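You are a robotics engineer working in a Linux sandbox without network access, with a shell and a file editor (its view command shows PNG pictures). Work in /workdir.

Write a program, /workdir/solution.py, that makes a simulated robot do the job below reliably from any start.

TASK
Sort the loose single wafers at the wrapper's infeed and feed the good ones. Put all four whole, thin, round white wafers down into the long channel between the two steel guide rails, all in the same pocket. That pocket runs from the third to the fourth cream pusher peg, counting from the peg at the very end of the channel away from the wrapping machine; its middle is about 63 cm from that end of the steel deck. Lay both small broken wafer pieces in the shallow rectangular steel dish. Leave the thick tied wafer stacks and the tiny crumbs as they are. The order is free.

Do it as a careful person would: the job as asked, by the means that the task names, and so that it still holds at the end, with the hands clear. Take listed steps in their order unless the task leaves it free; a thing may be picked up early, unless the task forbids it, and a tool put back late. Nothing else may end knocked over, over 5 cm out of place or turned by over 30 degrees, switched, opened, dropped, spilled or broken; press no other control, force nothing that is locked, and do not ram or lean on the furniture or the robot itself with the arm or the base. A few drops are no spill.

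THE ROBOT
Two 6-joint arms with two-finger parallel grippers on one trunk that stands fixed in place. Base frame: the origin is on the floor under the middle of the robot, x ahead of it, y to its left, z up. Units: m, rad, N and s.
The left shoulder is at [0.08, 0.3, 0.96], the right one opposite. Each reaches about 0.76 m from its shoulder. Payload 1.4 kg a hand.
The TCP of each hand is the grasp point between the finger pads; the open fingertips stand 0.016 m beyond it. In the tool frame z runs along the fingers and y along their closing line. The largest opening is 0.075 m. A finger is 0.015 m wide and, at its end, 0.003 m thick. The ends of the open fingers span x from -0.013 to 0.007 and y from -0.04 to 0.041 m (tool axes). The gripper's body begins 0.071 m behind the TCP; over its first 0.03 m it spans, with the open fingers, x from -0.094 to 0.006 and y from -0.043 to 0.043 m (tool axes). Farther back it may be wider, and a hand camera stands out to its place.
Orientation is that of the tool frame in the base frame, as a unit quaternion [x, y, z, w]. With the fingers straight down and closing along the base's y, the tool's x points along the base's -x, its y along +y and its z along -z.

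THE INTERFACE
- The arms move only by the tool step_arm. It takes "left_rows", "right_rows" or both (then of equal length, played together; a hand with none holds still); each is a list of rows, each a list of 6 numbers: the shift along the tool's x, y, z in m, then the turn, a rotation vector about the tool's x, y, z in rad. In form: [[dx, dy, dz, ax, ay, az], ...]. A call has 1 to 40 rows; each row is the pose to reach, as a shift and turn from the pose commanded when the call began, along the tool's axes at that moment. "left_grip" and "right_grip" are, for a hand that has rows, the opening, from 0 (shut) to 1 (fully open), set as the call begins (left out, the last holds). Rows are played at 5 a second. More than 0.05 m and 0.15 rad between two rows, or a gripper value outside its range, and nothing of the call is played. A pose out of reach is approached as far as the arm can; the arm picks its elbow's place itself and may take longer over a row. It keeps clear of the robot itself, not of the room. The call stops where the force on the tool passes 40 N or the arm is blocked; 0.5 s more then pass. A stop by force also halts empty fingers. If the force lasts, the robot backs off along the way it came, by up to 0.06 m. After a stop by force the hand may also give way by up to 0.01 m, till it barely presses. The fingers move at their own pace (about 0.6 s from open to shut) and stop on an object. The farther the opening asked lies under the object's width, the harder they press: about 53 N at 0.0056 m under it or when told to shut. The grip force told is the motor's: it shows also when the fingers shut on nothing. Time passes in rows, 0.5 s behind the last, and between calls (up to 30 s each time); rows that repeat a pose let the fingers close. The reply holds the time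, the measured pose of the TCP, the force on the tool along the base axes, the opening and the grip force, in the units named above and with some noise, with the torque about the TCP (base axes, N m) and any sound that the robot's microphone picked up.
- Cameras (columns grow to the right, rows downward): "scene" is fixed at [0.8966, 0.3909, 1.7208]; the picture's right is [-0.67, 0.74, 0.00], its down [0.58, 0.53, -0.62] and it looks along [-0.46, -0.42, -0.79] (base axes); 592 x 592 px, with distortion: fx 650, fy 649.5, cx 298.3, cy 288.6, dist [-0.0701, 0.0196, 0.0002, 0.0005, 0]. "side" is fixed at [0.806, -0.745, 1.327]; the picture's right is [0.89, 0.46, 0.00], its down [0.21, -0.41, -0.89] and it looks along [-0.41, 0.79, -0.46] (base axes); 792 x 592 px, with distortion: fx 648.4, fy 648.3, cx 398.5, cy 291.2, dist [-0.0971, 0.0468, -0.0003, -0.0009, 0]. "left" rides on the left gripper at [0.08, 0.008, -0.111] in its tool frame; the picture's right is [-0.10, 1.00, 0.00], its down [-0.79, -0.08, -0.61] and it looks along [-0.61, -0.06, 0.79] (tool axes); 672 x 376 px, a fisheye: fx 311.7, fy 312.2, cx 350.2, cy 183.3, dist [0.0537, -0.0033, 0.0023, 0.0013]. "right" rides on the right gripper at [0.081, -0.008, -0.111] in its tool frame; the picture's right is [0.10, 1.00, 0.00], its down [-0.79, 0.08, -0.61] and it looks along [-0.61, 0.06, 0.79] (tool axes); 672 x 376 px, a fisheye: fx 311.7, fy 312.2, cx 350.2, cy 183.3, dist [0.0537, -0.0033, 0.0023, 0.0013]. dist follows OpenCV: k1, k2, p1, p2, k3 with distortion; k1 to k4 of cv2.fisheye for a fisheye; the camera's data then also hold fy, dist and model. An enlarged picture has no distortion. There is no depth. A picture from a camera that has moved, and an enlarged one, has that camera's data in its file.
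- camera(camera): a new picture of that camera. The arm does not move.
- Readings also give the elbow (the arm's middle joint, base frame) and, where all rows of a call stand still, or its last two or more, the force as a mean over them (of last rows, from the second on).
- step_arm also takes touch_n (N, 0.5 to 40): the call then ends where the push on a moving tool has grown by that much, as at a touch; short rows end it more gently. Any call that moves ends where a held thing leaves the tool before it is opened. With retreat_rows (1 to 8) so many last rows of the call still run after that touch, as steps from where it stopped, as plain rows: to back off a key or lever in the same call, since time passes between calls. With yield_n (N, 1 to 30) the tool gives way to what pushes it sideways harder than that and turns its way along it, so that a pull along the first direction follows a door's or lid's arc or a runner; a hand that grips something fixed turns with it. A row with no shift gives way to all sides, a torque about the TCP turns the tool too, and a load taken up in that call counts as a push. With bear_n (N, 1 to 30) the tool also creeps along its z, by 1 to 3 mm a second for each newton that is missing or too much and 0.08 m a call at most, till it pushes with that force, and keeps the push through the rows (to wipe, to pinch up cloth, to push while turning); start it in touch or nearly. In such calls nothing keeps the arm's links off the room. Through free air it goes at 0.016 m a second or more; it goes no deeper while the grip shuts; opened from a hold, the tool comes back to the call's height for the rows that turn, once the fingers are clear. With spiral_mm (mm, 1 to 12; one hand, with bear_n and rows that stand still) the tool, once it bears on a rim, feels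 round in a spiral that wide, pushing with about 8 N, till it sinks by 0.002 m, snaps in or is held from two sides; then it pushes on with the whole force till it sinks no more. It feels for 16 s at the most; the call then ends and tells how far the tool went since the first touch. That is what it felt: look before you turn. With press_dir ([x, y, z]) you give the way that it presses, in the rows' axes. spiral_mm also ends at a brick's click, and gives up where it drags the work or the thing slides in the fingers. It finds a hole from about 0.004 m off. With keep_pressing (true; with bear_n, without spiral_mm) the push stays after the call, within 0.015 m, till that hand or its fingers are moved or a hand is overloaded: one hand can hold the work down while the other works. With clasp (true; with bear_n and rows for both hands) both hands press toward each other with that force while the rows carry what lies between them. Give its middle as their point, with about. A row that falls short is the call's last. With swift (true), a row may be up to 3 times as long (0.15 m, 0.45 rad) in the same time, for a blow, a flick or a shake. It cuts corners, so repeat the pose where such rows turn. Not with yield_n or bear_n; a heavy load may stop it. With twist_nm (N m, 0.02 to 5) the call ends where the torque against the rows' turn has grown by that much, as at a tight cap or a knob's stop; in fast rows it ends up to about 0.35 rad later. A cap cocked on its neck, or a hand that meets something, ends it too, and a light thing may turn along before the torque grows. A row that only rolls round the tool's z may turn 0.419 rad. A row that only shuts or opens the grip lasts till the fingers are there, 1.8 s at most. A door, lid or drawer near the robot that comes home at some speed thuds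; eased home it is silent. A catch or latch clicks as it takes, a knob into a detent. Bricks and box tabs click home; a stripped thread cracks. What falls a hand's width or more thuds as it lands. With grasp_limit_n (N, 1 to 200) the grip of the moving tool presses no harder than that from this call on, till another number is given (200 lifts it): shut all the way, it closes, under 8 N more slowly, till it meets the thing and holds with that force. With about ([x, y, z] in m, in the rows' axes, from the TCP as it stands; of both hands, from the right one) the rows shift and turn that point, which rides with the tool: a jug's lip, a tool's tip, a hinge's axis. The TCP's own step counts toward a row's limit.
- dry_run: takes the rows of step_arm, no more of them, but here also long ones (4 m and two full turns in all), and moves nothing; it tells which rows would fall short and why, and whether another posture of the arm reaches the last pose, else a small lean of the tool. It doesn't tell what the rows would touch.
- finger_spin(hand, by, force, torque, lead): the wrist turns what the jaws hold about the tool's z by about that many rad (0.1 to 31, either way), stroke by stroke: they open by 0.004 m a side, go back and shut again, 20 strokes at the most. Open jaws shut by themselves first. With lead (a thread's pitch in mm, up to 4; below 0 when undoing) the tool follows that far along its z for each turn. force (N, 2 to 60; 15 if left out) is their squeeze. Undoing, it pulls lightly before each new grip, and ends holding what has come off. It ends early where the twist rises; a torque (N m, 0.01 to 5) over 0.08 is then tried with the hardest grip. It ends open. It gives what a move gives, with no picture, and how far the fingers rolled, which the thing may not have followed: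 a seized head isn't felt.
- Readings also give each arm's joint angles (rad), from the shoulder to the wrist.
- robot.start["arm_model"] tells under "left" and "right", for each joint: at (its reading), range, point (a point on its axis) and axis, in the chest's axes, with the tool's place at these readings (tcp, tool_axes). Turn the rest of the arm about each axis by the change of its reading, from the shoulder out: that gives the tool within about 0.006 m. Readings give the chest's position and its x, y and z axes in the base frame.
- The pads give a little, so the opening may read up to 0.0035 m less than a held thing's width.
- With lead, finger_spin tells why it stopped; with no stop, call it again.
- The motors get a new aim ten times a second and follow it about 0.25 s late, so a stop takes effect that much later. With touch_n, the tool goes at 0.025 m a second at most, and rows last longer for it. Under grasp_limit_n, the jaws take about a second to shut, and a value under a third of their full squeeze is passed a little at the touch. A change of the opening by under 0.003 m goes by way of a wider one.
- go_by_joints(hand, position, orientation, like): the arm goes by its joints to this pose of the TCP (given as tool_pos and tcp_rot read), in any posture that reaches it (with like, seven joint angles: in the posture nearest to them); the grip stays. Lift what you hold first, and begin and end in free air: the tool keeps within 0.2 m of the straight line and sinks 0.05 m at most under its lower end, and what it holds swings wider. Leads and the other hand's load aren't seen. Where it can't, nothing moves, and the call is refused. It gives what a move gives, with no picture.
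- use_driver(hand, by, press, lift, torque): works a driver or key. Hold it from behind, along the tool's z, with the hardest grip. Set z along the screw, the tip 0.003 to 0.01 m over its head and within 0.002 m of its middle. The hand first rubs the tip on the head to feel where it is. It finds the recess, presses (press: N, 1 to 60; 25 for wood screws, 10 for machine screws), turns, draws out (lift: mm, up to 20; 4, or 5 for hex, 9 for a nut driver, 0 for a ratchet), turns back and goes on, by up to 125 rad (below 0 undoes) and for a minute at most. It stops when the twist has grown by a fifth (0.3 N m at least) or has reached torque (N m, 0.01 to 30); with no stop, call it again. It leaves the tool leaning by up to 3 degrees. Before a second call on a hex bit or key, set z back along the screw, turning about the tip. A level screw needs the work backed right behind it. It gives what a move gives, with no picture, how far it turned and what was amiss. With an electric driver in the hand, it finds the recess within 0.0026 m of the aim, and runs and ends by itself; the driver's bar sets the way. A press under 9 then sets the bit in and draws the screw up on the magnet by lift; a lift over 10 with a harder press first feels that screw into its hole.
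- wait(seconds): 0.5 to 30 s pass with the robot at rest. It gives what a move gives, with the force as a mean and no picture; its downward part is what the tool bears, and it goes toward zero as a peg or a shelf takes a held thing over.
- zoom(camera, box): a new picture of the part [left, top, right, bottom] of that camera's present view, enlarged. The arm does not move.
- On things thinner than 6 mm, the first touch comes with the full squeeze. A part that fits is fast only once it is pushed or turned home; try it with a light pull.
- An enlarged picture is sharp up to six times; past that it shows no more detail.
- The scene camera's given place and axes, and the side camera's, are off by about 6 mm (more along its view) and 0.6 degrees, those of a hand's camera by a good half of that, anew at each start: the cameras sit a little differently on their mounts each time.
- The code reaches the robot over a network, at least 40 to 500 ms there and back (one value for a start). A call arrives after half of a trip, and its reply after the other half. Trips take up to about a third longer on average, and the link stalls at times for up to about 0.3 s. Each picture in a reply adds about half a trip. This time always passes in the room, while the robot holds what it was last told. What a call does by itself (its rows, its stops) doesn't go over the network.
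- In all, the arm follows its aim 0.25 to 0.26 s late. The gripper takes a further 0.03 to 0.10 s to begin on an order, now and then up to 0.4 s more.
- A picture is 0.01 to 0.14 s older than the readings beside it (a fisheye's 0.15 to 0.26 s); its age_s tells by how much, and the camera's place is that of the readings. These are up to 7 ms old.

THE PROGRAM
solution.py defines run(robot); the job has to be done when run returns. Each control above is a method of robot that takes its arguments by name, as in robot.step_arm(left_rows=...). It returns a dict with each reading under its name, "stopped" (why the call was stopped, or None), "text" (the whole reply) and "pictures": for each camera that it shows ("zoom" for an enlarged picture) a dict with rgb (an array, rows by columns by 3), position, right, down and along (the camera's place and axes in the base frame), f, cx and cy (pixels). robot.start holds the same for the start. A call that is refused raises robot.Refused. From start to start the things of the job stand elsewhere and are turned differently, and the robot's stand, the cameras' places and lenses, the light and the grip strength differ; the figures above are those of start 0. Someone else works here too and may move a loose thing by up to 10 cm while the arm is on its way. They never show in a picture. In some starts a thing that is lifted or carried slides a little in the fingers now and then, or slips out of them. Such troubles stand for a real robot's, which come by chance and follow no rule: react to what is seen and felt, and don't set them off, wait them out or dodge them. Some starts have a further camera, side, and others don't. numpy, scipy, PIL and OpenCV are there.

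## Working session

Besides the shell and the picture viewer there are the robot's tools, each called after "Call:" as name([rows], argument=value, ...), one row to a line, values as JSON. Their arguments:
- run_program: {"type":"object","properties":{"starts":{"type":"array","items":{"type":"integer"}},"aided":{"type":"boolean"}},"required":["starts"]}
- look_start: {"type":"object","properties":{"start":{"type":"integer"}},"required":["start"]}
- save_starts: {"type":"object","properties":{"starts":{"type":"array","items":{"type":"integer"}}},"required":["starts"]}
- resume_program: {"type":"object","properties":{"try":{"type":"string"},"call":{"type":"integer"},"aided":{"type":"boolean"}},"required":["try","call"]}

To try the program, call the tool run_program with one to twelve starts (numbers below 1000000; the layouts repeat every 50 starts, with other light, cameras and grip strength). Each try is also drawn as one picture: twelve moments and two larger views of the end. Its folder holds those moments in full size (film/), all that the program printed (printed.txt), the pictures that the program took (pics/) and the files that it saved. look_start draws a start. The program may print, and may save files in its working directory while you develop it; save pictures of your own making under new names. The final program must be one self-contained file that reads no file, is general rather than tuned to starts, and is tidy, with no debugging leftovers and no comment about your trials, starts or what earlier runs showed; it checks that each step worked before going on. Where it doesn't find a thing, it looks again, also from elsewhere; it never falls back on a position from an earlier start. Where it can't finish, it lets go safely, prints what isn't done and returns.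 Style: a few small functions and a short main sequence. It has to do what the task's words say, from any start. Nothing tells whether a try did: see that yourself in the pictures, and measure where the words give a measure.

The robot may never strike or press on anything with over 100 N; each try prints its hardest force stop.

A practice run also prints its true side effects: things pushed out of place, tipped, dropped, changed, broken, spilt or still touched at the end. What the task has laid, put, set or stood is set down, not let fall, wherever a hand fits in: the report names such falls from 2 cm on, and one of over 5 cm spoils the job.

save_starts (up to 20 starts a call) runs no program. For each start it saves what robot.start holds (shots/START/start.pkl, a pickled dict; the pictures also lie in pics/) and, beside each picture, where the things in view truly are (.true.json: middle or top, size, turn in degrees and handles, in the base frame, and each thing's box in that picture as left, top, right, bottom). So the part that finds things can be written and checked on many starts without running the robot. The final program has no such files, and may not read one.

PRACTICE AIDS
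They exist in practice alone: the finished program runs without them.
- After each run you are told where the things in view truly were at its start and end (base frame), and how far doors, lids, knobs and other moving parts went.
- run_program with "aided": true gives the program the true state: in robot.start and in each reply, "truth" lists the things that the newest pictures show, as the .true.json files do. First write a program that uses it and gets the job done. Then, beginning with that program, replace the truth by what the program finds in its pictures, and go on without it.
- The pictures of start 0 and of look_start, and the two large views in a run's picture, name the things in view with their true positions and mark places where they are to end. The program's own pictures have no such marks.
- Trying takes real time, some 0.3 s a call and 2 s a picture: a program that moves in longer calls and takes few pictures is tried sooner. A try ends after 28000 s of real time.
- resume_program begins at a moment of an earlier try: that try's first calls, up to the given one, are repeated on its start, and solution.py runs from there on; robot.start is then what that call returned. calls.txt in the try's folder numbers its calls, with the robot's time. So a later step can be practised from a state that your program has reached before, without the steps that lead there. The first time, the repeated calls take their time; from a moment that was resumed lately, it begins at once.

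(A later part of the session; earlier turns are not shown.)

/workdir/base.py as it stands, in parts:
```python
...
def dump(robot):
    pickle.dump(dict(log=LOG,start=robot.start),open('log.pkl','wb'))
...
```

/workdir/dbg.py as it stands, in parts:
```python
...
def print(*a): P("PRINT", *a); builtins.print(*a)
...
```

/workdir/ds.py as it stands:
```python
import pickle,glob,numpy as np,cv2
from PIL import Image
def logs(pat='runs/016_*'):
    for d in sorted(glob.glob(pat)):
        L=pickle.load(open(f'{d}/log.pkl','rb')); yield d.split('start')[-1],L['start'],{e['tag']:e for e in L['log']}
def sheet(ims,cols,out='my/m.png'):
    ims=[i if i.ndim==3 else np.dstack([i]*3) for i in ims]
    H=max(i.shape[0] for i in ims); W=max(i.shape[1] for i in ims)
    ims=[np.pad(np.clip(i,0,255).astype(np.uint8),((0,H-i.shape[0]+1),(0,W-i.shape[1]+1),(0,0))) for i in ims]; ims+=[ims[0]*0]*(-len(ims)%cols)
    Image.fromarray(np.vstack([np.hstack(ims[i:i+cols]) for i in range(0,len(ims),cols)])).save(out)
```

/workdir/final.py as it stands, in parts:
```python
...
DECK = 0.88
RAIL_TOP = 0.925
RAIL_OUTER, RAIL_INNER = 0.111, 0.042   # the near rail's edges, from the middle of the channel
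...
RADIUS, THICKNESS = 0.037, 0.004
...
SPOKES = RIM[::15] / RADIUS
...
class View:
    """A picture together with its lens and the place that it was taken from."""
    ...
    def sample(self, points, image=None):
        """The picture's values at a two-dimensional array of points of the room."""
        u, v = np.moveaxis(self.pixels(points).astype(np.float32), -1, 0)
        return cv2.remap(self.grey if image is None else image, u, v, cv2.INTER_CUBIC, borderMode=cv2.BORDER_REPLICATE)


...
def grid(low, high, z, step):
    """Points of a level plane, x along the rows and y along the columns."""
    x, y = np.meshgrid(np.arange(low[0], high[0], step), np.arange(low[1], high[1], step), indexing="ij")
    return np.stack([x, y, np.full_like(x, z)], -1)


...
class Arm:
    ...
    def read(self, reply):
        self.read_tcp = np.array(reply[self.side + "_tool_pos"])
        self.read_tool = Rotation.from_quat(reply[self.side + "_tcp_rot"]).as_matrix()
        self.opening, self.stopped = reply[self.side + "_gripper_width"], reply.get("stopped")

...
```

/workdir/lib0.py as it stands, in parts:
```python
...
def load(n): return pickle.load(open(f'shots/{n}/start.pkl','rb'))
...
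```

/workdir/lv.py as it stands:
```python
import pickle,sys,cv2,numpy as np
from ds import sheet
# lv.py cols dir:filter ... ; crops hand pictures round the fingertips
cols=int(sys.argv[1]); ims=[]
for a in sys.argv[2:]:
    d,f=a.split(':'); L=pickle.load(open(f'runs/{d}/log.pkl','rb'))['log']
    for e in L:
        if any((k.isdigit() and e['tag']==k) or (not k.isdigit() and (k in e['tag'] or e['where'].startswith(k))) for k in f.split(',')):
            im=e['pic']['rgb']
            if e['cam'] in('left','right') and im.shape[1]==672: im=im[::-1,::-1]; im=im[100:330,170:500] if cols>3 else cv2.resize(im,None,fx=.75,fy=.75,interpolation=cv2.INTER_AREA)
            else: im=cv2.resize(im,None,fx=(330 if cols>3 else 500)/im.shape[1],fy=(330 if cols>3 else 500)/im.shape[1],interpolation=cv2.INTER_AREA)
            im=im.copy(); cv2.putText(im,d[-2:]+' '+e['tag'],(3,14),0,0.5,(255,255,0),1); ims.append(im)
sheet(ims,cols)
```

Call:
run_program(starts=[139,128,123,105,161,189,82,87], aided=true)

```text
start 139: the program ran to its end; ended at 441 s after 273 calls; force stops 0; side effects: single sago wafer was let fall 3 cm into its place; single sago wafer was let fall 3 cm into its place; picture: runs/044_start139/film.png
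truly, at the start (base frame, m): broken wafer middle [0.571, 0.136, 0.882], turned -131.0 degrees; wafer dish top [0.529, 0.375, 0.883], turned -90.0 degrees; broken wafer middle [0.567, 0.211, 0.882], turned 112.0 degrees; single sago wafer middle [0.555, 0.06, 0.882], turned 90.0 degrees; tail feed pocket top [0.75, 0.027, 0.88], turned 90.0 degrees; single sago wafer middle [0.555, -0.03, 0.882], turned 90.0 degrees; single sago wafer middle [0.555, -0.12, 0.882], turned 90.0 degrees; single sago wafer middle [0.545, -0.218, 0.882], turned -169.0 degrees; steel wafer dish middle [0.529, 0.375, 0.892], turned -90.0 degrees; chain pusher middle [0.75, -0.295, 0.882], slid to -0.0 (shut -0.104, open 0.004); chain pusher middle [0.75, 0.35, 0.882], slid to -0.0 (shut -0.104, open 0.004); chain carrier middle [0.745, 0.253, 0.794], slid to 0.0 (shut -0.793, open 1.32); chain carrier middle [0.745, 0.35, 0.794], slid to 0.0 (shut -0.89, open 1.223); fanned tied wafer stack middle [0.75, 0.404, 0.916], turned 90.0 degrees; chain carrier middle [0.746, -0.177, 0.794], slid to 0.0 (shut -0.363, open 1.749); chain pusher middle [0.75, 0.135, 0.882], slid to -0.0 (shut -0.104, open 0.004)
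truly, at the end (base frame, m): broken wafer middle [0.541, 0.343, 0.886], turned -97.0 degrees; wafer dish top [0.53, 0.375, 0.883], turned -90.0 degrees; broken wafer middle [0.528, 0.412, 0.886], turned 73.0 degrees; single sago wafer middle [0.753, -0.02, 0.887], turned 76.0 degrees; tail feed pocket top [0.75, 0.027, 0.88], turned 90.0 degrees; single sago wafer middle [0.748, -0.022, 0.882], turned 88.0 degrees; single sago wafer middle [0.753, -0.014, 0.891], turned 83.0 degrees; single sago wafer middle [0.747, -0.014, 0.896], turned -163.0 degrees; steel wafer dish middle [0.53, 0.375, 0.892], turned -90.0 degrees; chain pusher middle [0.75, -0.295, 0.882], slid to -0.0 (shut -0.104, open 0.004); fanned tied wafer stack middle [0.75, 0.404, 0.916], turned 90.0 degrees; chain pusher middle [0.75, 0.35, 0.882], slid to -0.0 (shut -0.104, open 0.004); chain pusher middle [0.75, 0.135, 0.882], slid to -0.0 (shut -0.104, open 0.004)
truly, parts that move: chain pusher slides from -104 (shut) to 4 (open) mm: -0 at the start, -0 to -0 on the way, -0 at the end; chain carrier slides from -793 (shut) to 1320 (open) mm: 0 at the start, 0 to 0 on the way, 0 at the end; chain carrier slides from -890 (shut) to 1223 (open) mm: 0 at the start, 0 to 0 on the way, 0 at the end; chain carrier slides from -363 (shut) to 1749 (open) mm: 0 at the start, 0 to 0 on the way, 0 at the end; chain carrier slides from -675 (shut) to 1438 (open) mm: 0 at the start, 0 to 0 on the way, 0 at the end; chain carrier slides from -578 (shut) to 1534 (open) mm: 0 at the start, 0 to 0 on the way, 0 at the end; chain carrier slides from -460 (shut) to 1653 (open) mm: 0 at the start, 0 to 0 on the way, 0 at the end; sliding guide rail slides from 0 (shut) to 30 (open) mm: 0 at the start, 0 to 0 on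 the way, 0 at the end
Done: the whole wafers lie in the pocket and the broken pieces in the dish.

start 128: the program ran to its end; ended at 588 s after 392 calls; force stops 0; side effects: single sago wafer was let fall 2 cm into its place; single sago wafer was let fall 2 cm into its place; picture: runs/044_start128/film.png
truly, at the start (base frame, m): broken wafer middle [0.552, 0.146, 0.882], turned 83.0 degrees; wafer dish top [0.555, 0.37, 0.883], turned 90.0 degrees; broken wafer middle [0.572, 0.207, 0.882], turned 33.0 degrees; single sago wafer middle [0.545, 0.061, 0.882], turned -101.0 degrees; tail feed pocket top [0.75, 0.027, 0.88], turned 90.0 degrees; single sago wafer middle [0.555, -0.04, 0.882], turned 90.0 degrees; single sago wafer middle [0.555, -0.13, 0.882], turned 90.0 degrees; single sago wafer middle [0.555, -0.22, 0.882], turned 90.0 degrees; steel wafer dish middle [0.555, 0.37, 0.892], turned 90.0 degrees; chain pusher middle [0.75, -0.295, 0.882], slid to -0.0 (shut -0.104, open 0.004); chain pusher middle [0.75, 0.35, 0.882], slid to -0.0 (shut -0.104, open 0.004); fanned tied wafer stack middle [0.75, 0.404, 0.916], turned 90.0 degrees; chain pusher middle [0.75, 0.135, 0.882], slid to -0.0 (shut -0.104, open 0.004); chain pusher middle [0.75, -0.08, 0.882], slid to -0.0 (shut -0.104, open 0.004); medium tied wafer stack middle [0.55, 0.7, 0.917], turned 90.0 degrees; sliding guide rail middle [0.823, 0.387, 0.903], slid to 0.0 (shut 0.0, open 0.03)
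truly, at the end (base frame, m): broken wafer middle [0.546, 0.331, 0.886], turned 88.0 degrees; wafer dish top [0.555, 0.37, 0.883], turned 90.0 degrees; broken wafer middle [0.556, 0.407, 0.886], turned 48.0 degrees; single sago wafer middle [0.752, 0.069, 0.882], turned -102.0 degrees; tail feed pocket top [0.75, 0.027, 0.88], turned 90.0 degrees; single sago wafer middle [0.752, 0.068, 0.887], turned 99.0 degrees; single sago wafer middle [0.753, 0.069, 0.891], turned 106.0 degrees; single sago wafer middle [0.746, 0.069, 0.896], turned 108.0 degrees; steel wafer dish middle [0.555, 0.37, 0.892], turned 90.0 degrees; fanned tied wafer stack middle [0.75, 0.404, 0.916], turned 90.0 degrees; chain pusher middle [0.75, -0.295, 0.882], slid to -0.0 (shut -0.104, open 0.004); chain pusher middle [0.75, 0.35, 0.882], slid to -0.0 (shut -0.104, open 0.004); chain pusher middle [0.75, 0.135, 0.882], slid to -0.0 (shut -0.104, open 0.004)
truly, parts that move: chain pusher slides from -104 (shut) to 4 (open) mm: -0 at the start, -0 to -0 on the way, -0 at the end; sliding guide rail slides from 0 (shut) to 30 (open) mm: 0 at the start, 0 to 0 on the way, 0 at the end
A wafer was missed: it is no longer there.
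A wafer was missed: it left the fingers.
Done: the whole wafers lie in the pocket and the broken pieces in the dish.

start 123: the program ran to its end; ended at 589 s after 354 calls; force stops 0; side effects: single sago wafer was let fall 2 cm into its place; picture: runs/044_start123/film.png
truly, at the start (base frame, m): broken wafer middle [0.536, 0.146, 0.882], turned -32.0 degrees; wafer dish top [0.536, 0.38, 0.883], turned 90.0 degrees; broken wafer middle [0.517, 0.213, 0.882], turned 144.0 degrees; single sago wafer middle [0.536, 0.06, 0.882], turned 90.0 degrees; tail feed pocket top [0.75, 0.027, 0.88], turned 90.0 degrees; single sago wafer middle [0.536, -0.03, 0.882], turned 90.0 degrees; single sago wafer middle [0.536, -0.12, 0.882], turned 90.0 degrees; single sago wafer middle [0.53, -0.22, 0.882], turned 24.0 degrees; steel wafer dish middle [0.536, 0.38, 0.892], turned 90.0 degrees; chain pusher middle [0.75, -0.295, 0.882], slid to -0.0 (shut -0.104, open 0.004); chain pusher middle [0.75, 0.35, 0.882], slid to -0.0 (shut -0.104, open 0.004); chain carrier middle [0.746, -0.295, 0.794], slid to 0.0 (shut -0.244, open 1.868); chain carrier middle [0.745, 0.35, 0.794], slid to 0.0 (shut -0.89, open 1.223); fanned tied wafer stack middle [0.75, 0.404, 0.916], turned 90.0 degrees; chain carrier middle [0.746, -0.177, 0.794], slid to 0.0 (shut -0.363, open 1.749); chain pusher middle [0.75, -0.177, 0.782], slid to -0.0 (shut -0.004, open 0.104)
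truly, at the end (base frame, m): broken wafer middle [0.548, 0.349, 0.886], turned 20.0 degrees; wafer dish top [0.536, 0.38, 0.883], turned 90.0 degrees; broken wafer middle [0.531, 0.416, 0.886], turned -162.0 degrees; single sago wafer middle [0.749, 0.074, 0.882], turned 96.0 degrees; tail feed pocket top [0.75, 0.027, 0.88], turned 90.0 degrees; single sago wafer middle [0.749, 0.073, 0.887], turned 100.0 degrees; single sago wafer middle [0.752, 0.074, 0.891], turned 106.0 degrees; single sago wafer middle [0.746, 0.076, 0.896], turned 47.0 degrees; steel wafer dish middle [0.536, 0.38, 0.892], turned 90.0 degrees; chain pusher middle [0.75, -0.295, 0.882], slid to -0.0 (shut -0.104, open 0.004); fanned tied wafer stack middle [0.75, 0.404, 0.916], turned 90.0 degrees; chain pusher middle [0.75, 0.35, 0.882], slid to -0.0 (shut -0.104, open 0.004); chain pusher middle [0.75, 0.135, 0.882], slid to -0.0 (shut -0.104, open 0.004)
truly, parts that move: chain pusher slides from -104 (shut) to 4 (open) mm: -0 at the start, -0 to -0 on the way, -0 at the end; chain carrier slides from -244 (shut) to 1868 (open) mm: 0 at the start, 0 to 0 on the way, 0 at the end; chain carrier slides from -890 (shut) to 1223 (open) mm: 0 at the start, 0 to 0 on the way, 0 at the end; chain carrier slides from -363 (shut) to 1749 (open) mm: 0 at the start, 0 to 0 on the way, 0 at the end; chain pusher slides from -4 (shut) to 104 (open) mm: -0 at the start, -0 to -0 on the way, -0 at the end; chain carrier slides from -675 (shut) to 1438 (open) mm: 0 at the start, 0 to 0 on the way, 0 at the end; chain carrier slides from -1008 (shut) to 1104 (open) mm: 0 at the start, 0 to 0 on the way, 0 at the end; chain carrier slides from -578 (shut) to 1534 (open) mm: 0 at the start, 0 to 0 on the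 way, 0 at the end
A wafer was missed: it is no longer there.
Done: the whole wafers lie in the pocket and the broken pieces in the dish.

start 105: the program ran to its end; ended at 585 s after 357 calls; force stops 0; side effects: single sago wafer was let fall 3 cm into its place; single sago wafer was let fall 3 cm into its place; single sago wafer was let fall 2 cm into its place; picture: runs/044_start105/film.png
truly, at the start (base frame, m): broken wafer middle [0.518, 0.138, 0.882], turned 88.0 degrees; wafer dish top [0.537, 0.38, 0.883], turned 90.0 degrees; broken wafer middle [0.529, 0.225, 0.882], turned 90.0 degrees; single sago wafer middle [0.537, 0.06, 0.882], turned 90.0 degrees; tail feed pocket top [0.75, 0.027, 0.88], turned 90.0 degrees; single sago wafer middle [0.537, -0.03, 0.882], turned 90.0 degrees; single sago wafer middle [0.537, -0.12, 0.882], turned 90.0 degrees; single sago wafer middle [0.537, -0.21, 0.882], turned 90.0 degrees; steel wafer dish middle [0.537, 0.38, 0.892], turned 90.0 degrees; chain pusher middle [0.75, -0.295, 0.882], slid to -0.0 (shut -0.104, open 0.004); chain pusher middle [0.75, 0.35, 0.882], slid to -0.0 (shut -0.104, open 0.004); fanned tied wafer stack middle [0.75, 0.404, 0.916], turned 90.0 degrees; chain pusher middle [0.75, 0.135, 0.882], slid to -0.0 (shut -0.104, open 0.004); chain pusher middle [0.75, -0.08, 0.882], slid to -0.0 (shut -0.104, open 0.004); medium tied wafer stack middle [0.55, 0.7, 0.917], turned 90.0 degrees; sliding guide rail middle [0.823, 0.387, 0.903], slid to 0.0 (shut 0.0, open 0.03)
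truly, at the end (base frame, m): broken wafer middle [0.528, 0.346, 0.886], turned 84.0 degrees; wafer dish top [0.538, 0.378, 0.883], turned 90.0 degrees; broken wafer middle [0.531, 0.416, 0.886], turned 71.0 degrees; single sago wafer middle [0.747, 0.072, 0.882], turned 100.0 degrees; tail feed pocket top [0.75, 0.027, 0.88], turned 90.0 degrees; single sago wafer middle [0.751, 0.072, 0.887], turned 103.0 degrees; single sago wafer middle [0.753, 0.075, 0.891], turned 112.0 degrees; single sago wafer middle [0.749, 0.073, 0.896], turned 114.0 degrees; steel wafer dish middle [0.538, 0.378, 0.892], turned 90.0 degrees; fanned tied wafer stack middle [0.75, 0.404, 0.916], turned 90.0 degrees; chain pusher middle [0.75, -0.295, 0.882], slid to -0.0 (shut -0.104, open 0.004); chain pusher middle [0.75, 0.35, 0.882], slid to -0.0 (shut -0.104, open 0.004); chain pusher middle [0.75, 0.135, 0.882], slid to -0.0 (shut -0.104, open 0.004)
truly, parts that move: chain pusher slides from -104 (shut) to 4 (open) mm: -0 at the start, -0 to -0 on the way, -0 at the end; sliding guide rail slides from 0 (shut) to 30 (open) mm: 0 at the start, 0 to 0 on the way, 0 at the end
Done: the whole wafers lie in the pocket and the broken pieces in the dish.

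start 161: the program ran to its end; ended at 634 s after 369 calls; force stops 0; side effects: none; picture: runs/044_start161/film.png
truly, at the start (base frame, m): broken wafer middle [0.54, 0.158, 0.882], turned 26.0 degrees; wafer dish top [0.555, 0.394, 0.883], turned 90.0 degrees; broken wafer middle [0.549, 0.238, 0.882], turned -10.0 degrees; single sago wafer middle [0.555, 0.074, 0.882], turned 90.0 degrees; tail feed pocket top [0.75, 0.027, 0.88], turned 90.0 degrees; single sago wafer middle [0.555, -0.016, 0.882], turned 90.0 degrees; single sago wafer middle [0.555, -0.106, 0.882], turned 90.0 degrees; single sago wafer middle [0.533, -0.229, 0.882], turned 146.0 degrees; steel wafer dish middle [0.555, 0.394, 0.892], turned 90.0 degrees; chain pusher middle [0.75, -0.295, 0.882], slid to -0.0 (shut -0.104, open 0.004); chain pusher middle [0.75, 0.35, 0.882], slid to -0.0 (shut -0.104, open 0.004); chain carrier middle [0.745, 0.253, 0.794], slid to 0.0 (shut -0.793, open 1.32); chain carrier middle [0.745, 0.35, 0.794], slid to 0.0 (shut -0.89, open 1.223); fanned tied wafer stack middle [0.75, 0.404, 0.916], turned 90.0 degrees; chain carrier middle [0.746, -0.177, 0.794], slid to 0.0 (shut -0.363, open 1.749); chain pusher middle [0.75, 0.135, 0.882], slid to -0.0 (shut -0.104, open 0.004)
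truly, at the end (base frame, m): broken wafer middle [0.558, 0.358, 0.886], turned 34.0 degrees; wafer dish top [0.555, 0.394, 0.883], turned 90.0 degrees; broken wafer middle [0.553, 0.433, 0.886], turned 38.0 degrees; single sago wafer middle [0.753, 0.072, 0.882], turned 99.0 degrees; tail feed pocket top [0.75, 0.027, 0.88], turned 90.0 degrees; single sago wafer middle [0.749, 0.069, 0.887], turned 102.0 degrees; single sago wafer middle [0.753, 0.07, 0.891], turned 110.0 degrees; single sago wafer middle [0.746, 0.073, 0.896], turned 173.0 degrees; steel wafer dish middle [0.555, 0.394, 0.892], turned 90.0 degrees; chain pusher middle [0.75, -0.295, 0.882], slid to -0.0 (shut -0.104, open 0.004); fanned tied wafer stack middle [0.75, 0.404, 0.916], turned 90.0 degrees; chain pusher middle [0.75, 0.35, 0.882], slid to -0.0 (shut -0.104, open 0.004); chain pusher middle [0.75, 0.135, 0.882], slid to -0.0 (shut -0.104, open 0.004)
truly, parts that move: chain pusher slides from -104 (shut) to 4 (open) mm: -0 at the start, -0 to -0 on the way, -0 at the end; chain carrier slides from -793 (shut) to 1320 (open) mm: 0 at the start, 0 to 0 on the way, 0 at the end; chain carrier slides from -890 (shut) to 1223 (open) mm: 0 at the start, 0 to 0 on the way, 0 at the end; chain carrier slides from -363 (shut) to 1749 (open) mm: 0 at the start, 0 to 0 on the way, 0 at the end; chain carrier slides from -675 (shut) to 1438 (open) mm: 0 at the start, 0 to 0 on the way, 0 at the end; chain carrier slides from -578 (shut) to 1534 (open) mm: 0 at the start, 0 to 0 on the way, 0 at the end; sliding guide rail slides from 0 (shut) to 30 (open) mm: 0 at the start, 0 to 0 on the way, 0 at the end; chain carrier slides from -460 (shut) to 1653 (open) mm: 0 at the start, 0 to 0 on the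 way, 0 at the end
Done: the whole wafers lie in the pocket and the broken pieces in the dish.

start 189: the program ran to its end; ended at 703 s after 468 calls; force stops 0; side effects: single sago wafer was let fall 3 cm into its place; single sago wafer was let fall 2 cm into its place; picture: runs/044_start189/film.png
truly, at the start (base frame, m): broken wafer middle [0.571, 0.136, 0.882], turned -131.0 degrees; wafer dish top [0.529, 0.375, 0.883], turned -90.0 degrees; broken wafer middle [0.567, 0.211, 0.882], turned 112.0 degrees; single sago wafer middle [0.555, 0.06, 0.882], turned 90.0 degrees; tail feed pocket top [0.75, 0.027, 0.88], turned 90.0 degrees; single sago wafer middle [0.555, -0.03, 0.882], turned 90.0 degrees; single sago wafer middle [0.555, -0.12, 0.882], turned 90.0 degrees; single sago wafer middle [0.545, -0.218, 0.882], turned -169.0 degrees; steel wafer dish middle [0.529, 0.375, 0.892], turned -90.0 degrees; chain pusher middle [0.75, -0.295, 0.882], slid to -0.0 (shut -0.104, open 0.004); chain pusher middle [0.75, 0.35, 0.882], slid to -0.0 (shut -0.104, open 0.004); chain carrier middle [0.745, 0.253, 0.794], slid to 0.0 (shut -0.793, open 1.32); chain carrier middle [0.745, 0.35, 0.794], slid to 0.0 (shut -0.89, open 1.223); fanned tied wafer stack middle [0.75, 0.404, 0.916], turned 90.0 degrees; chain carrier middle [0.746, -0.177, 0.794], slid to 0.0 (shut -0.363, open 1.749); chain pusher middle [0.75, 0.135, 0.882], slid to -0.0 (shut -0.104, open 0.004)
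truly, at the end (base frame, m): broken wafer middle [0.532, 0.333, 0.886], turned -129.0 degrees; wafer dish top [0.529, 0.375, 0.883], turned -90.0 degrees; broken wafer middle [0.525, 0.412, 0.886], turned 72.0 degrees; single sago wafer middle [0.751, 0.072, 0.882], turned 73.0 degrees; tail feed pocket top [0.75, 0.027, 0.88], turned 90.0 degrees; single sago wafer middle [0.75, 0.071, 0.887], turned 103.0 degrees; single sago wafer middle [0.746, 0.073, 0.891], turned 104.0 degrees; single sago wafer middle [0.748, 0.073, 0.896], turned -150.0 degrees; steel wafer dish middle [0.529, 0.375, 0.892], turned -90.0 degrees; wafer crumb middle [0.652, 0.162, 0.926], turned 95.0 degrees; chain pusher middle [0.75, -0.295, 0.882], slid to -0.0 (shut -0.104, open 0.004); fanned tied wafer stack middle [0.75, 0.404, 0.916], turned 90.0 degrees; chain pusher middle [0.75, 0.35, 0.882], slid to -0.0 (shut -0.104, open 0.004); chain pusher middle [0.75, 0.135, 0.882], slid to -0.0 (shut -0.104, open 0.004)
truly, parts that move: chain pusher slides from -104 (shut) to 4 (open) mm: -0 at the start, -0 to -0 on the way, -0 at the end; chain carrier slides from -793 (shut) to 1320 (open) mm: 0 at the start, 0 to 0 on the way, 0 at the end; chain carrier slides from -890 (shut) to 1223 (open) mm: 0 at the start, 0 to 0 on the way, 0 at the end; chain carrier slides from -363 (shut) to 1749 (open) mm: 0 at the start, 0 to 0 on the way, 0 at the end; chain carrier slides from -675 (shut) to 1438 (open) mm: 0 at the start, 0 to 0 on the way, 0 at the end; sliding guide rail slides from 0 (shut) to 30 (open) mm: 0 at the start, 0 to 0 on the way, 0 at the end; chain carrier slides from -578 (shut) to 1534 (open) mm: 0 at the start, 0 to 0 on the way, 0 at the end; chain carrier slides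 from -460 (shut) to 1653 (open) mm: 0 at the start, 0 to 0 on the way, 0 at the end
A wafer was missed: it left the fingers.
Not done: 1 of the whole wafers may not lie in the pocket.

start 82: the program ran to its end; ended at 490 s after 271 calls; force stops 0; side effects: single sago wafer was let fall 2 cm into its place; picture: runs/044_start82/film.png
truly, at the start (base frame, m): broken wafer middle [0.463, 0.127, 0.882], turned 94.0 degrees; wafer dish top [0.443, 0.43, 0.883], turned 96.0 degrees; broken wafer middle [0.457, 0.191, 0.882], turned -126.0 degrees; single sago wafer middle [0.455, 0.06, 0.882], turned 90.0 degrees; tail feed pocket top [0.65, 0.027, 0.88], turned 90.0 degrees; single sago wafer middle [0.455, -0.03, 0.882], turned 90.0 degrees; single sago wafer middle [0.455, -0.12, 0.882], turned 90.0 degrees; single sago wafer middle [0.455, -0.21, 0.882], turned 90.0 degrees; steel wafer dish middle [0.443, 0.43, 0.892], turned 96.0 degrees; chain pusher middle [0.65, -0.295, 0.882], slid to -0.0 (shut -0.104, open 0.004); chain pusher middle [0.65, 0.35, 0.882], slid to -0.0 (shut -0.104, open 0.004); fanned tied wafer stack middle [0.65, 0.404, 0.916], turned 90.0 degrees; chain pusher middle [0.65, 0.135, 0.882], slid to -0.0 (shut -0.104, open 0.004); chain pusher middle [0.65, -0.08, 0.882], slid to -0.0 (shut -0.104, open 0.004); medium tied wafer stack middle [0.45, 0.7, 0.917], turned 90.0 degrees; sliding guide rail middle [0.723, 0.387, 0.903], slid to 0.0 (shut 0.0, open 0.03)
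truly, at the end (base frame, m): broken wafer middle [0.437, 0.386, 0.886], turned 97.0 degrees; wafer dish top [0.443, 0.43, 0.883], turned 96.0 degrees; broken wafer middle [0.45, 0.459, 0.886], turned -114.0 degrees; single sago wafer middle [0.653, 0.021, 0.882], turned 71.0 degrees; tail feed pocket top [0.65, 0.027, 0.88], turned 90.0 degrees; single sago wafer middle [0.651, 0.018, 0.887], turned 80.0 degrees; single sago wafer middle [0.653, 0.012, 0.891], turned 86.0 degrees; single sago wafer middle [0.648, 0.017, 0.896], turned 83.0 degrees; steel wafer dish middle [0.443, 0.43, 0.892], turned 96.0 degrees; chain pusher middle [0.65, -0.295, 0.882], slid to -0.0 (shut -0.104, open 0.004); fanned tied wafer stack middle [0.65, 0.404, 0.916], turned 90.0 degrees; chain pusher middle [0.65, 0.35, 0.882], slid to -0.0 (shut -0.104, open 0.004); chain pusher middle [0.65, 0.135, 0.882], slid to -0.0 (shut -0.104, open 0.004)
truly, parts that move: chain pusher slides from -104 (shut) to 4 (open) mm: -0 at the start, -0 to -0 on the way, -0 at the end; sliding guide rail slides from 0 (shut) to 30 (open) mm: 0 at the start, 0 to 0 on the way, 0 at the end; tail clamp knob turns from 0 (shut) to 180 (open) degrees: 0 at the start, 0 to 0 on the way, 0 at the end
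Done: the whole wafers lie in the pocket and the broken pieces in the dish.

start 87: the program ran to its end; ended at 552 s after 322 calls; force stops 0; side effects: none; picture: runs/044_start87/film.png
truly, at the start (base frame, m): broken wafer middle [0.472, 0.029, 0.882], turned 158.0 degrees; wafer dish top [0.455, 0.262, 0.883], turned 90.0 degrees; broken wafer middle [0.452, 0.089, 0.882], turned 90.0 degrees; single sago wafer middle [0.455, -0.058, 0.882], turned 90.0 degrees; tail feed pocket top [0.65, -0.073, 0.88], turned 90.0 degrees; single sago wafer middle [0.455, -0.148, 0.882], turned 90.0 degrees; single sago wafer middle [0.455, -0.238, 0.882], turned 90.0 degrees; single sago wafer middle [0.455, -0.328, 0.882], turned 90.0 degrees; steel wafer dish middle [0.455, 0.262, 0.892], turned 90.0 degrees; medium tied wafer stack middle [0.45, 0.6, 0.917], turned 90.0 degrees; fanned tied wafer stack middle [0.65, 0.304, 0.916], turned 90.0 degrees; chain pusher middle [0.65, 0.25, 0.882], slid to -0.0 (shut -0.104, open 0.004); chain carrier middle [0.646, -0.277, 0.794], slid to 0.0 (shut -0.363, open 1.749); chain carrier middle [0.646, 0.25, 0.794], slid to 0.0 (shut -0.89, open 1.223); chain carrier middle [0.646, 0.368, 0.794], slid to 0.0 (shut -1.008, open 1.104); chain pusher middle [0.65, -0.395, 0.882], slid to -0.0 (shut -0.104, open 0.004)
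truly, at the end (base frame, m): broken wafer middle [0.443, 0.219, 0.886], turned -173.0 degrees; wafer dish top [0.456, 0.263, 0.883], turned 90.0 degrees; broken wafer middle [0.439, 0.274, 0.886], turned 67.0 degrees; single sago wafer middle [0.65, -0.075, 0.882], turned 75.0 degrees; tail feed pocket top [0.65, -0.073, 0.88], turned 90.0 degrees; single sago wafer middle [0.646, -0.074, 0.887], turned 78.0 degrees; single sago wafer middle [0.646, -0.079, 0.891], turned 81.0 degrees; single sago wafer middle [0.648, -0.076, 0.896], turned 92.0 degrees; steel wafer dish middle [0.456, 0.263, 0.892], turned 90.0 degrees; medium tied wafer stack middle [0.45, 0.6, 0.917], turned 90.0 degrees; fanned tied wafer stack middle [0.65, 0.304, 0.916], turned 90.0 degrees; chain pusher middle [0.65, 0.25, 0.882], slid to -0.0 (shut -0.104, open 0.004); chain pusher middle [0.65, -0.395, 0.882], slid to -0.0 (shut -0.104, open 0.004); chain pusher middle [0.65, -0.18, 0.882], slid to -0.0 (shut -0.104, open 0.004); chain pusher middle [0.65, 0.465, 0.882], slid to -0.0 (shut -0.104, open 0.004); chain carrier middle [0.646, -0.277, 0.794], slid to 0.0 (shut -0.363, open 1.749)
truly, parts that move: chain pusher slides from -104 (shut) to 4 (open) mm: -0 at the start, -0 to -0 on the way, -0 at the end; chain carrier slides from -363 (shut) to 1749 (open) mm: 0 at the start, 0 to 0 on the way, 0 at the end; chain carrier slides from -890 (shut) to 1223 (open) mm: 0 at the start, 0 to 0 on the way, 0 at the end; chain carrier slides from -1008 (shut) to 1104 (open) mm: 0 at the start, 0 to 0 on the way, 0 at the end; chain pusher slides from -4 (shut) to 104 (open) mm: -0 at the start, -0 to -0 on the way, -0 at the end; chain carrier slides from -793 (shut) to 1320 (open) mm: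 0 at the start, 0 to 0 on the way, 0 at the end; chain carrier slides from -460 (shut) to 1653 (open) mm: 0 at the start, 0 to 0 on the way, 0 at the end; chain carrier slides from -675 (shut) to 1438 (open) mm: 0 at the start, 0 to 0 on the way, 0 at the end
Done: the whole wafers lie in the pocket and the broken pieces in the dish.
```

```bash
cd /workdir; python3 sm.py 044
```

```text
044_start105 356 L31.6 <53 grip<withdraw DISH[1.0 -2.0 0.0]> L31.8 pk[1.1 -0.5] e[0.5 3.9]>[-1.5 5.1] p-1.9 left [-14.0 45.0 34.9] [-9. 65.] L72.8 D(-14,46,38 t47) F1.00 L72.7 D(-15,46,36 t50) F.96 L72.1 L72.2 D(-9,45,38 t38) F1.00 L72.9 L72.0 D(-14,46,37 t47) F1.00 F1.00 <356 Done>
044_start123 353 L32.1 L32.9 pk[0.7 -1.4] e[-2.2 -1.5]>[1.0 -3.1] p1.6 left [-8.0 45.0 29.7] [-6. 63.] <88 wafer: it is no longer there.> L72.1 D(-6,47,31 t32) F.94 L72.6 D(-4,46,33 t32) F.97 L71.9 L72.7 D(-4,48,32 t32) F.97 L72.7 L72.9 D(-5,48,32 t28) F.97 F.97 <353 Done>
044_start128 391 L30.7 L31.9 pk[-0.6 -1.2] e[1.3 1.4]>[-2.7 -0.1] p-0.0 left [-8.0 45.0 30.6] [-9. 63.] <86 wafer: it is no longer there.> L72.5 D(-7,44,31 t38) F1.00 L72.9 D(-1,42,33 t32) F1.00 L72.2 L72.8 D(-3,42,32 t31) F1.00 L72.4 L72.2 <321 move<lay_wafer in row 5 (left hand): the held thing left the tool; the comm> <321 wafer: it left the fingers.> L72.1 D(-4,41,33 t31) F.94 F.94 <391 Done>
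044_start139 272 L31.4 L32.0 pk[0.5 -3.7] e[-1.2 4.4]>[-1.2 1.4] p-0.6 right [-20.0 -45.0 37.8] [ 9. 66.] L72.0 D(-16,-51,44 t55) F.88 L72.6 D(-22,-54,41 t66) F.88 L72.3 D(-20,-48,41 t60) F.98 L72.1 D(-17,-43,46 t63) F.96 F.96 <272 Done>
044_start161 368 L30.6 L31.9 pk[-3.2 1.9] e[-0.5 4.0]>[-4.6 0.7] p-1.4 left [-8.0 45.0 32.1] [-3. 64.] L72.5 D(-8,46,29 t33) F.95 L72.9 D(-6,44,31 t39) F.86 L72.0 L72.2 D(-8,45,29 t34) F.96 L73.0 L72.6 D(-9,46,31 t32) F.93 F.93 <368 Done>
044_start189 467 L31.7 L31.1 pk[0.7 -2.9] e[-2.0 1.8]>[-1.6 4.1] p-0.4 left [-8.0 45.0 32.1] [-12.  64.] <112 move<pick in row 5 (left hand): the held thing left the tool; the comm> <112 wafer: it left the fingers.> L72.6 D(-7,46,35 t33) F.73 L72.8 D(-7,45,35 t32) F.64 L72.1 L72.0 D(-5,44,36 t32) F.72 L72.2 L72.3 D(-9,47,35 t34) F.71 F.71 <467 Not done: 1 of the whole wafers may not lie in the pocket.>
044_start82 270 L31.1 L31.6 pk[1.1 2.6] e[3.9 -7.5]>[11.1 -22.0] p4.7 right [-8.0 0.0 22.1] [ 0. 56.] L72.4 D(-3,-6,25 t31) F1.00 L72.8 D(-5,-8,25 t31) F1.00 L72.1 D(-9,-11,26 t31) F1.00 L72.3 D(-6,-9,27 t24) F.92 F.89 <270 Done>
044_start87 321 L31.6 L32.6 pk[-0.3 -2.7] e[-0.7 3.3]>[-3.1 2.9] p-0.3 right [-8.0 0.0 21.2] [ 0. 55.] L73.0 D(-5,-3,24 t32) F1.00 L72.3 D(-4,-3,24 t29) F1.00 L72.7 D(-4,-4,24 t20) F.97 L72.7 D(-3,-3,28 t22) F1.00 F1.00 <321 Done>
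```

```bash
cd /workdir; grep -B9 -A9 "PRINT A wafer was missed: it left" runs/044_start128/out.txt | cut -c1-200; echo; grep -B6 -A7 "PRINT A wafer was missed: it left" runs/044_start189/out.txt | cut -c1-200; python3 lv.py 4 044_start189:away 044_start139:away
```

```text
315 l glide<pick by[0 0 2] [534.6 17.6 882.9] y-16 t33 r-0.2 w74.8 F[1 -2 1] s[2.4 -2.6 -0.9] t0  
316 l feel<glide by[0 0 0] [534.9 17.5 881.6] y-16 t33 r-0.2 w74.8 F[5 -4 6] s[2.1 -2.5 0.4] t0  
AIM [1.1 -0.1 0.0]
NOTE pinch s[2.1 -2.6 0.3] t0 tip [534.9 17.6 881.7] w74.8
WIDTH 74.0
319 l grip<hold by[0 0 0] [536.0 17.8 881.5] y-16 t34 r-0.3 w72.2 F[-2 1 2] s[3.0 -2.8 1.5] t0  
320 l move<pick by[0 0 20] [535.4 18.4 895.3] y-16 t33 r0.1 w72.2 F[-7 4 -1] s[2.6 -2.4 0.7] t1  
NOTE lift s[2.6 -2.4 0.7] t1 tip [535.4 18.4 895.3] w72.2
321 l move<lay_wafer by[43 53 10] [579.1 66.5 907.1] y-9 t33 r-0.2 w65.2 F[4 -1 1] s[2.9 -2.5 -25.1] t0 STOP stopped in row 5 (left hand): the held thing left the tool; the commanded pose is now the m
PRINT A wafer was missed: it left the fingers.
322 l grip<withdraw by[0 0 0] [579.0 66.3 907.0] y-9 t33 r-0.2 w75.0 F[0 0 -1] s[3.0 -2.3 -25.0] t0  
323 l move<withdraw by[0 0 48] [578.6 66.6 960.4] y-9 t34 r-0.6 w75.0 F[-6 3 -1]   
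324 l move<rise_to by[-161 -1 100] [417.8 65.2 1047.9] y-0 t24 r1.0 w75.0 F[1 0 -2]   
325 l move<rise_to by[-4 3 12] [414.6 68.2 1061.6] y0 t26 r-0.1 w75.0 F[6 -4 4]   
327 LOOK l overlook err[-3.0 1.1 -0.7] [-0.8 -0.5 -1.6] mount[6.3 0.6 3.0] seen [578.1 65.3] (3.6s)
328 l move<hover by[130 5 -132] [539.8 74.4 941.7] y-12 t26 r0.1 w75.0 F[-8 4 -3]   
329 l move<hover by[4 -2 -13] [546.5 71.2 928.4] y-12 t25 r-0.0 w75.0 F[1 -2 1] s[35.5 -7.2 -46.4] t0  
331 LOOK l hover<pick_wafer err[-4.3 -0.2 0.0] [-0.9 -0.4 -1.5] mount[6.3 0.6 3.0] seen [578.2 65.5] (3.3s)
332 l move<pick by[9 1 -33] [554.3 69.4 883.5] y-13 t31 r-0.3 w75.0 F[6 -3 1] s[27.7 -5.4 -1.5] t0  

108 l feel<glide by[0 0 0] [554.4 57.1 880.5] y-13 t34 r0.2 w74.6 F[2 -2 5] s[3.6 -0.1 1.5] t0  
AIM [3.9 -0.4 0.0]
NOTE pinch s[3.6 -0.1 1.5] t0 tip [554.4 57.1 880.5] w74.6
WIDTH 74.0
111 l grip<hold by[0 0 0] [556.9 56.2 880.5] y-13 t34 r0.2 w72.2 F[-1 -1 3] s[3.1 0.8 1.5] t0  
112 l move<pick by[0 0 20] [554.7 58.0 892.7] y-13 t33 r0.3 w65.5 F[0 -1 -1] s[4.3 1.0 -10.7] t0 STOP stopped in row 5 (left hand): the held thing left the tool; the commanded pose is now the measured
PRINT A wafer was missed: it left the fingers.
113 l grip<withdraw by[0 0 0] [554.5 57.7 892.6] y-13 t33 r0.3 w75.0 F[1 1 0] s[4.5 1.3 -10.6] t0  
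114 l move<withdraw by[0 0 62] [555.0 58.6 956.4] y-13 t34 r0.2 w75.0 F[-4 1 -3]   
115 l move<rise_to by[-138 -1 104] [418.4 56.4 1051.5] y-0 t27 r0.3 w75.0 F[1 0 -2]   
117 LOOK l overlook err[-2.1 -5.9 0.7] [ 1.8 -0.1  0.5] mount[2.4 -1.5 3.6] seen [543.8 -219.2] [554.5 -32.0] [554.2 -121.5] [559.1 56.8] (3.9s)
118 l move<hover by[107 4 -121] [521.3 60.7 942.9] y-0 t26 r-0.1 w75.0 F[-7 4 -1]   
119 l move<hover by[3 -3 -14] [527.0 56.2 931.4] y-1 t26 r-0.2 w75.0 F[0 0 1] s[32.0 2.8 -49.4] t0  
121 LOOK l hover<pick_wafer err[-2.7 -4.6 1.8] [ 1.7 -0.3  0.6] mount[2.4 -1.5 3.6] seen [543.8 -219.1] [554.5 -32.1] [554.3 -121.8] [559.0 56.8] (3.4s)
```

View /workdir/my/m.png

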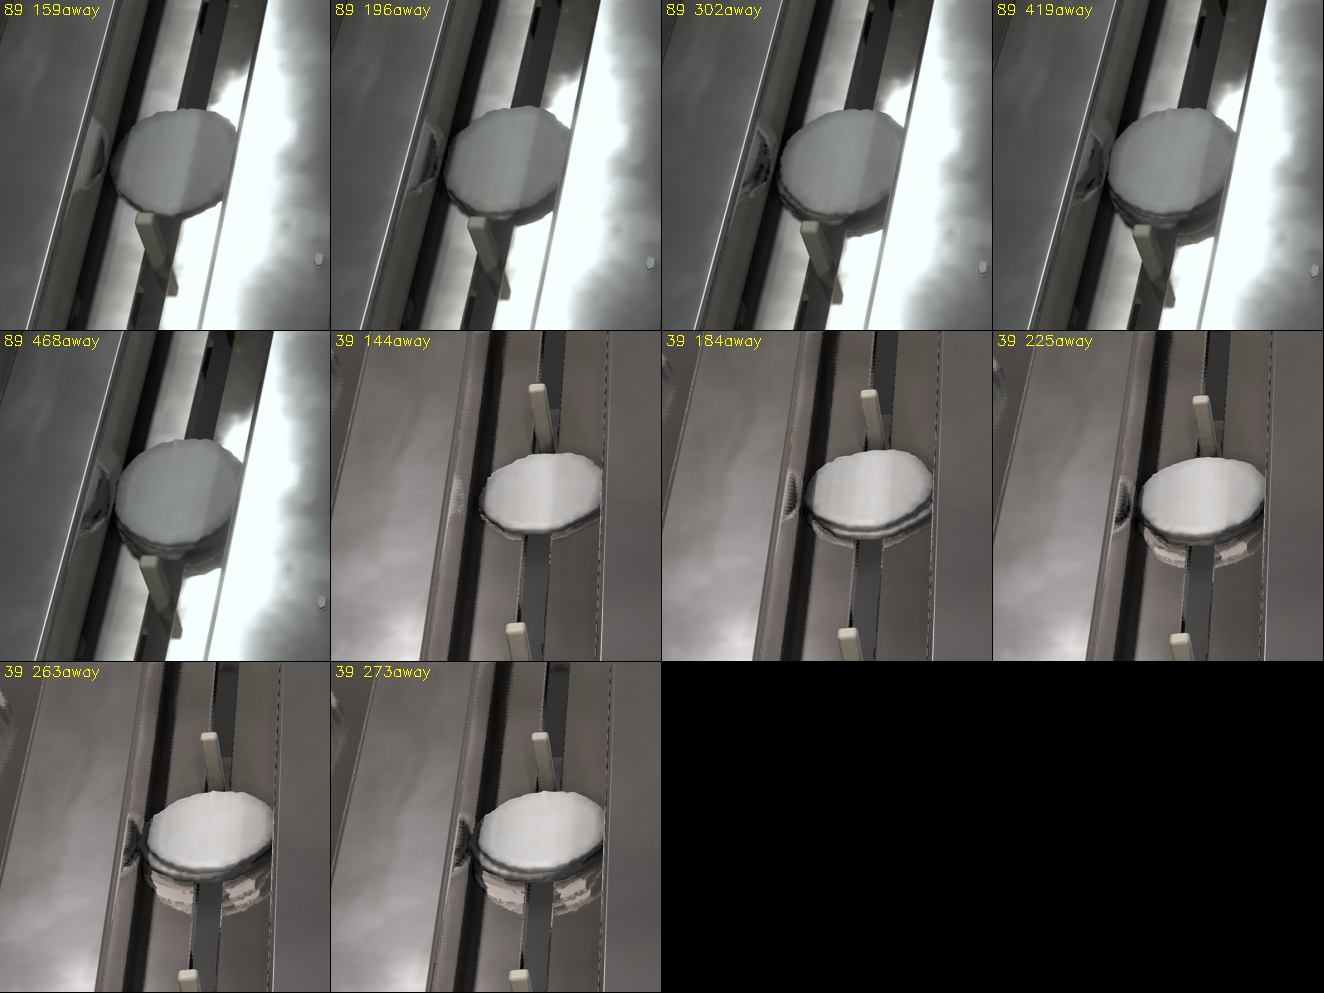

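```bash
cd /workdir; cat > tR.py <<'E'
import pickle,sys,glob,re,numpy as np
exec(open('final.py').read())
def variants(view, place):
    sight = (view.origin - place) * (RAIL_TOP - place[2]) / (view.origin[2] - place[2])
    spokes = SPOKES[np.abs(RADIUS * SPOKES[:, 0] + sight[0]) < RAIL_INNER]
    middles = grid(place[:2] - 0.035, place[:2] + 0.035, place[2], 0.001).reshape(-1, 1, 3)
    inner, outer = (view.sample(middles + (RADIUS + side * 0.0015) * spokes) for side in (-1, 1))
    a = inner - outer > 0.12 * (inner + 10)
    face = np.median(inner, 1, keepdims=True)
    even = np.abs(inner - face) < 0.3 * face
    b = np.abs(inner - outer) > 0.12 * (inner + 10)
    c = a | ((outer - inner > 0.25 * (inner + 10)) & even)
    d = b & even
    e = a | ((outer - inner > 0.12 * (inner + 10)) & even)
    return [round(float(x.mean(1).max()), 2) for x in (a, b, c, d, e)]
rows=[]
for d in sorted(glob.glob('runs/0[34]*_start*')):
    try: D=pickle.load(open(d+'/log.pkl','rb')); L=D['log']
    except Exception: continue
    T0=D['start'].get('truth') or []
    pk=[t['top'] for t in T0 if t['name']=='tail feed pocket']
    if not pk: continue
    pk=np.array(pk[0])
    for e in L:
        if e['cam']!='scene' or 'away' not in e['tag'] or not e.get('truth'): continue
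        W=[t for t in e['truth'] if t['name']=='single sago wafer' and t['centre'][0]>pk[0]-0.12]
        if not W: continue
        top=max(W,key=lambda t:t['centre'][2]); c=np.array(top['centre'])
        place=np.array([pk[0],c[1],DECK+len(W)*THICKNESS]); v=View(e['pic'])
        rows.append((d[5:],e['tag'],max(t.get('tilt',0) or 0 for t in W),variants(v,place),variants(v,place+[0,-0.085*np.sign(c[1]-pk[1]+1e-6),0])))
pickle.dump(rows,open('my/round.pkl','wb'))
F=np.array([r[3] for r in rows if r[2]<6]); print(len(F),'flat: min',F.min(0),'p2',np.percentile(F,2,0),'p10',np.percentile(F,10,0))
E=np.array([r[4] for r in rows]); print('empty: max',E.max(0),'p95',np.percentile(E,95,0))
for r in rows:
    if r[2]>=6: print(r[:4])
E
time python3 tR.py
```

```text
277 flat: min [0.64 0.88 0.8  0.56 0.81] p2 [0.8052 0.9    0.83   0.62   0.83  ] p10 [0.9  0.95 0.9  0.72 0.9 ]
empty: max [0.58 0.9  0.69 0.68 0.76] p95 [0.52 0.77 0.58 0.55 0.64]
('031_start11', '393away', 26, [0.57, 0.68, 0.57, 0.49, 0.57])
('033_start12', '136away', 180, [0.34, 0.59, 0.41, 0.38, 0.41])
('033_start12', '232away', 180, [0.94, 0.97, 0.94, 0.87, 0.94])
('033_start12', '299away', 180, [0.77, 0.81, 0.81, 0.81, 0.81])
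('033_start12', '553away', 180, [0.81, 0.84, 0.84, 0.81, 0.84])
('036_start12', '341away', 11, [0.74, 0.94, 0.77, 0.87, 0.94])
('038_start62', '383away', 26, [0.58, 0.79, 0.58, 0.56, 0.62])
real	0m39.629s
user	0m24.946s
sys	0m16.140s
```

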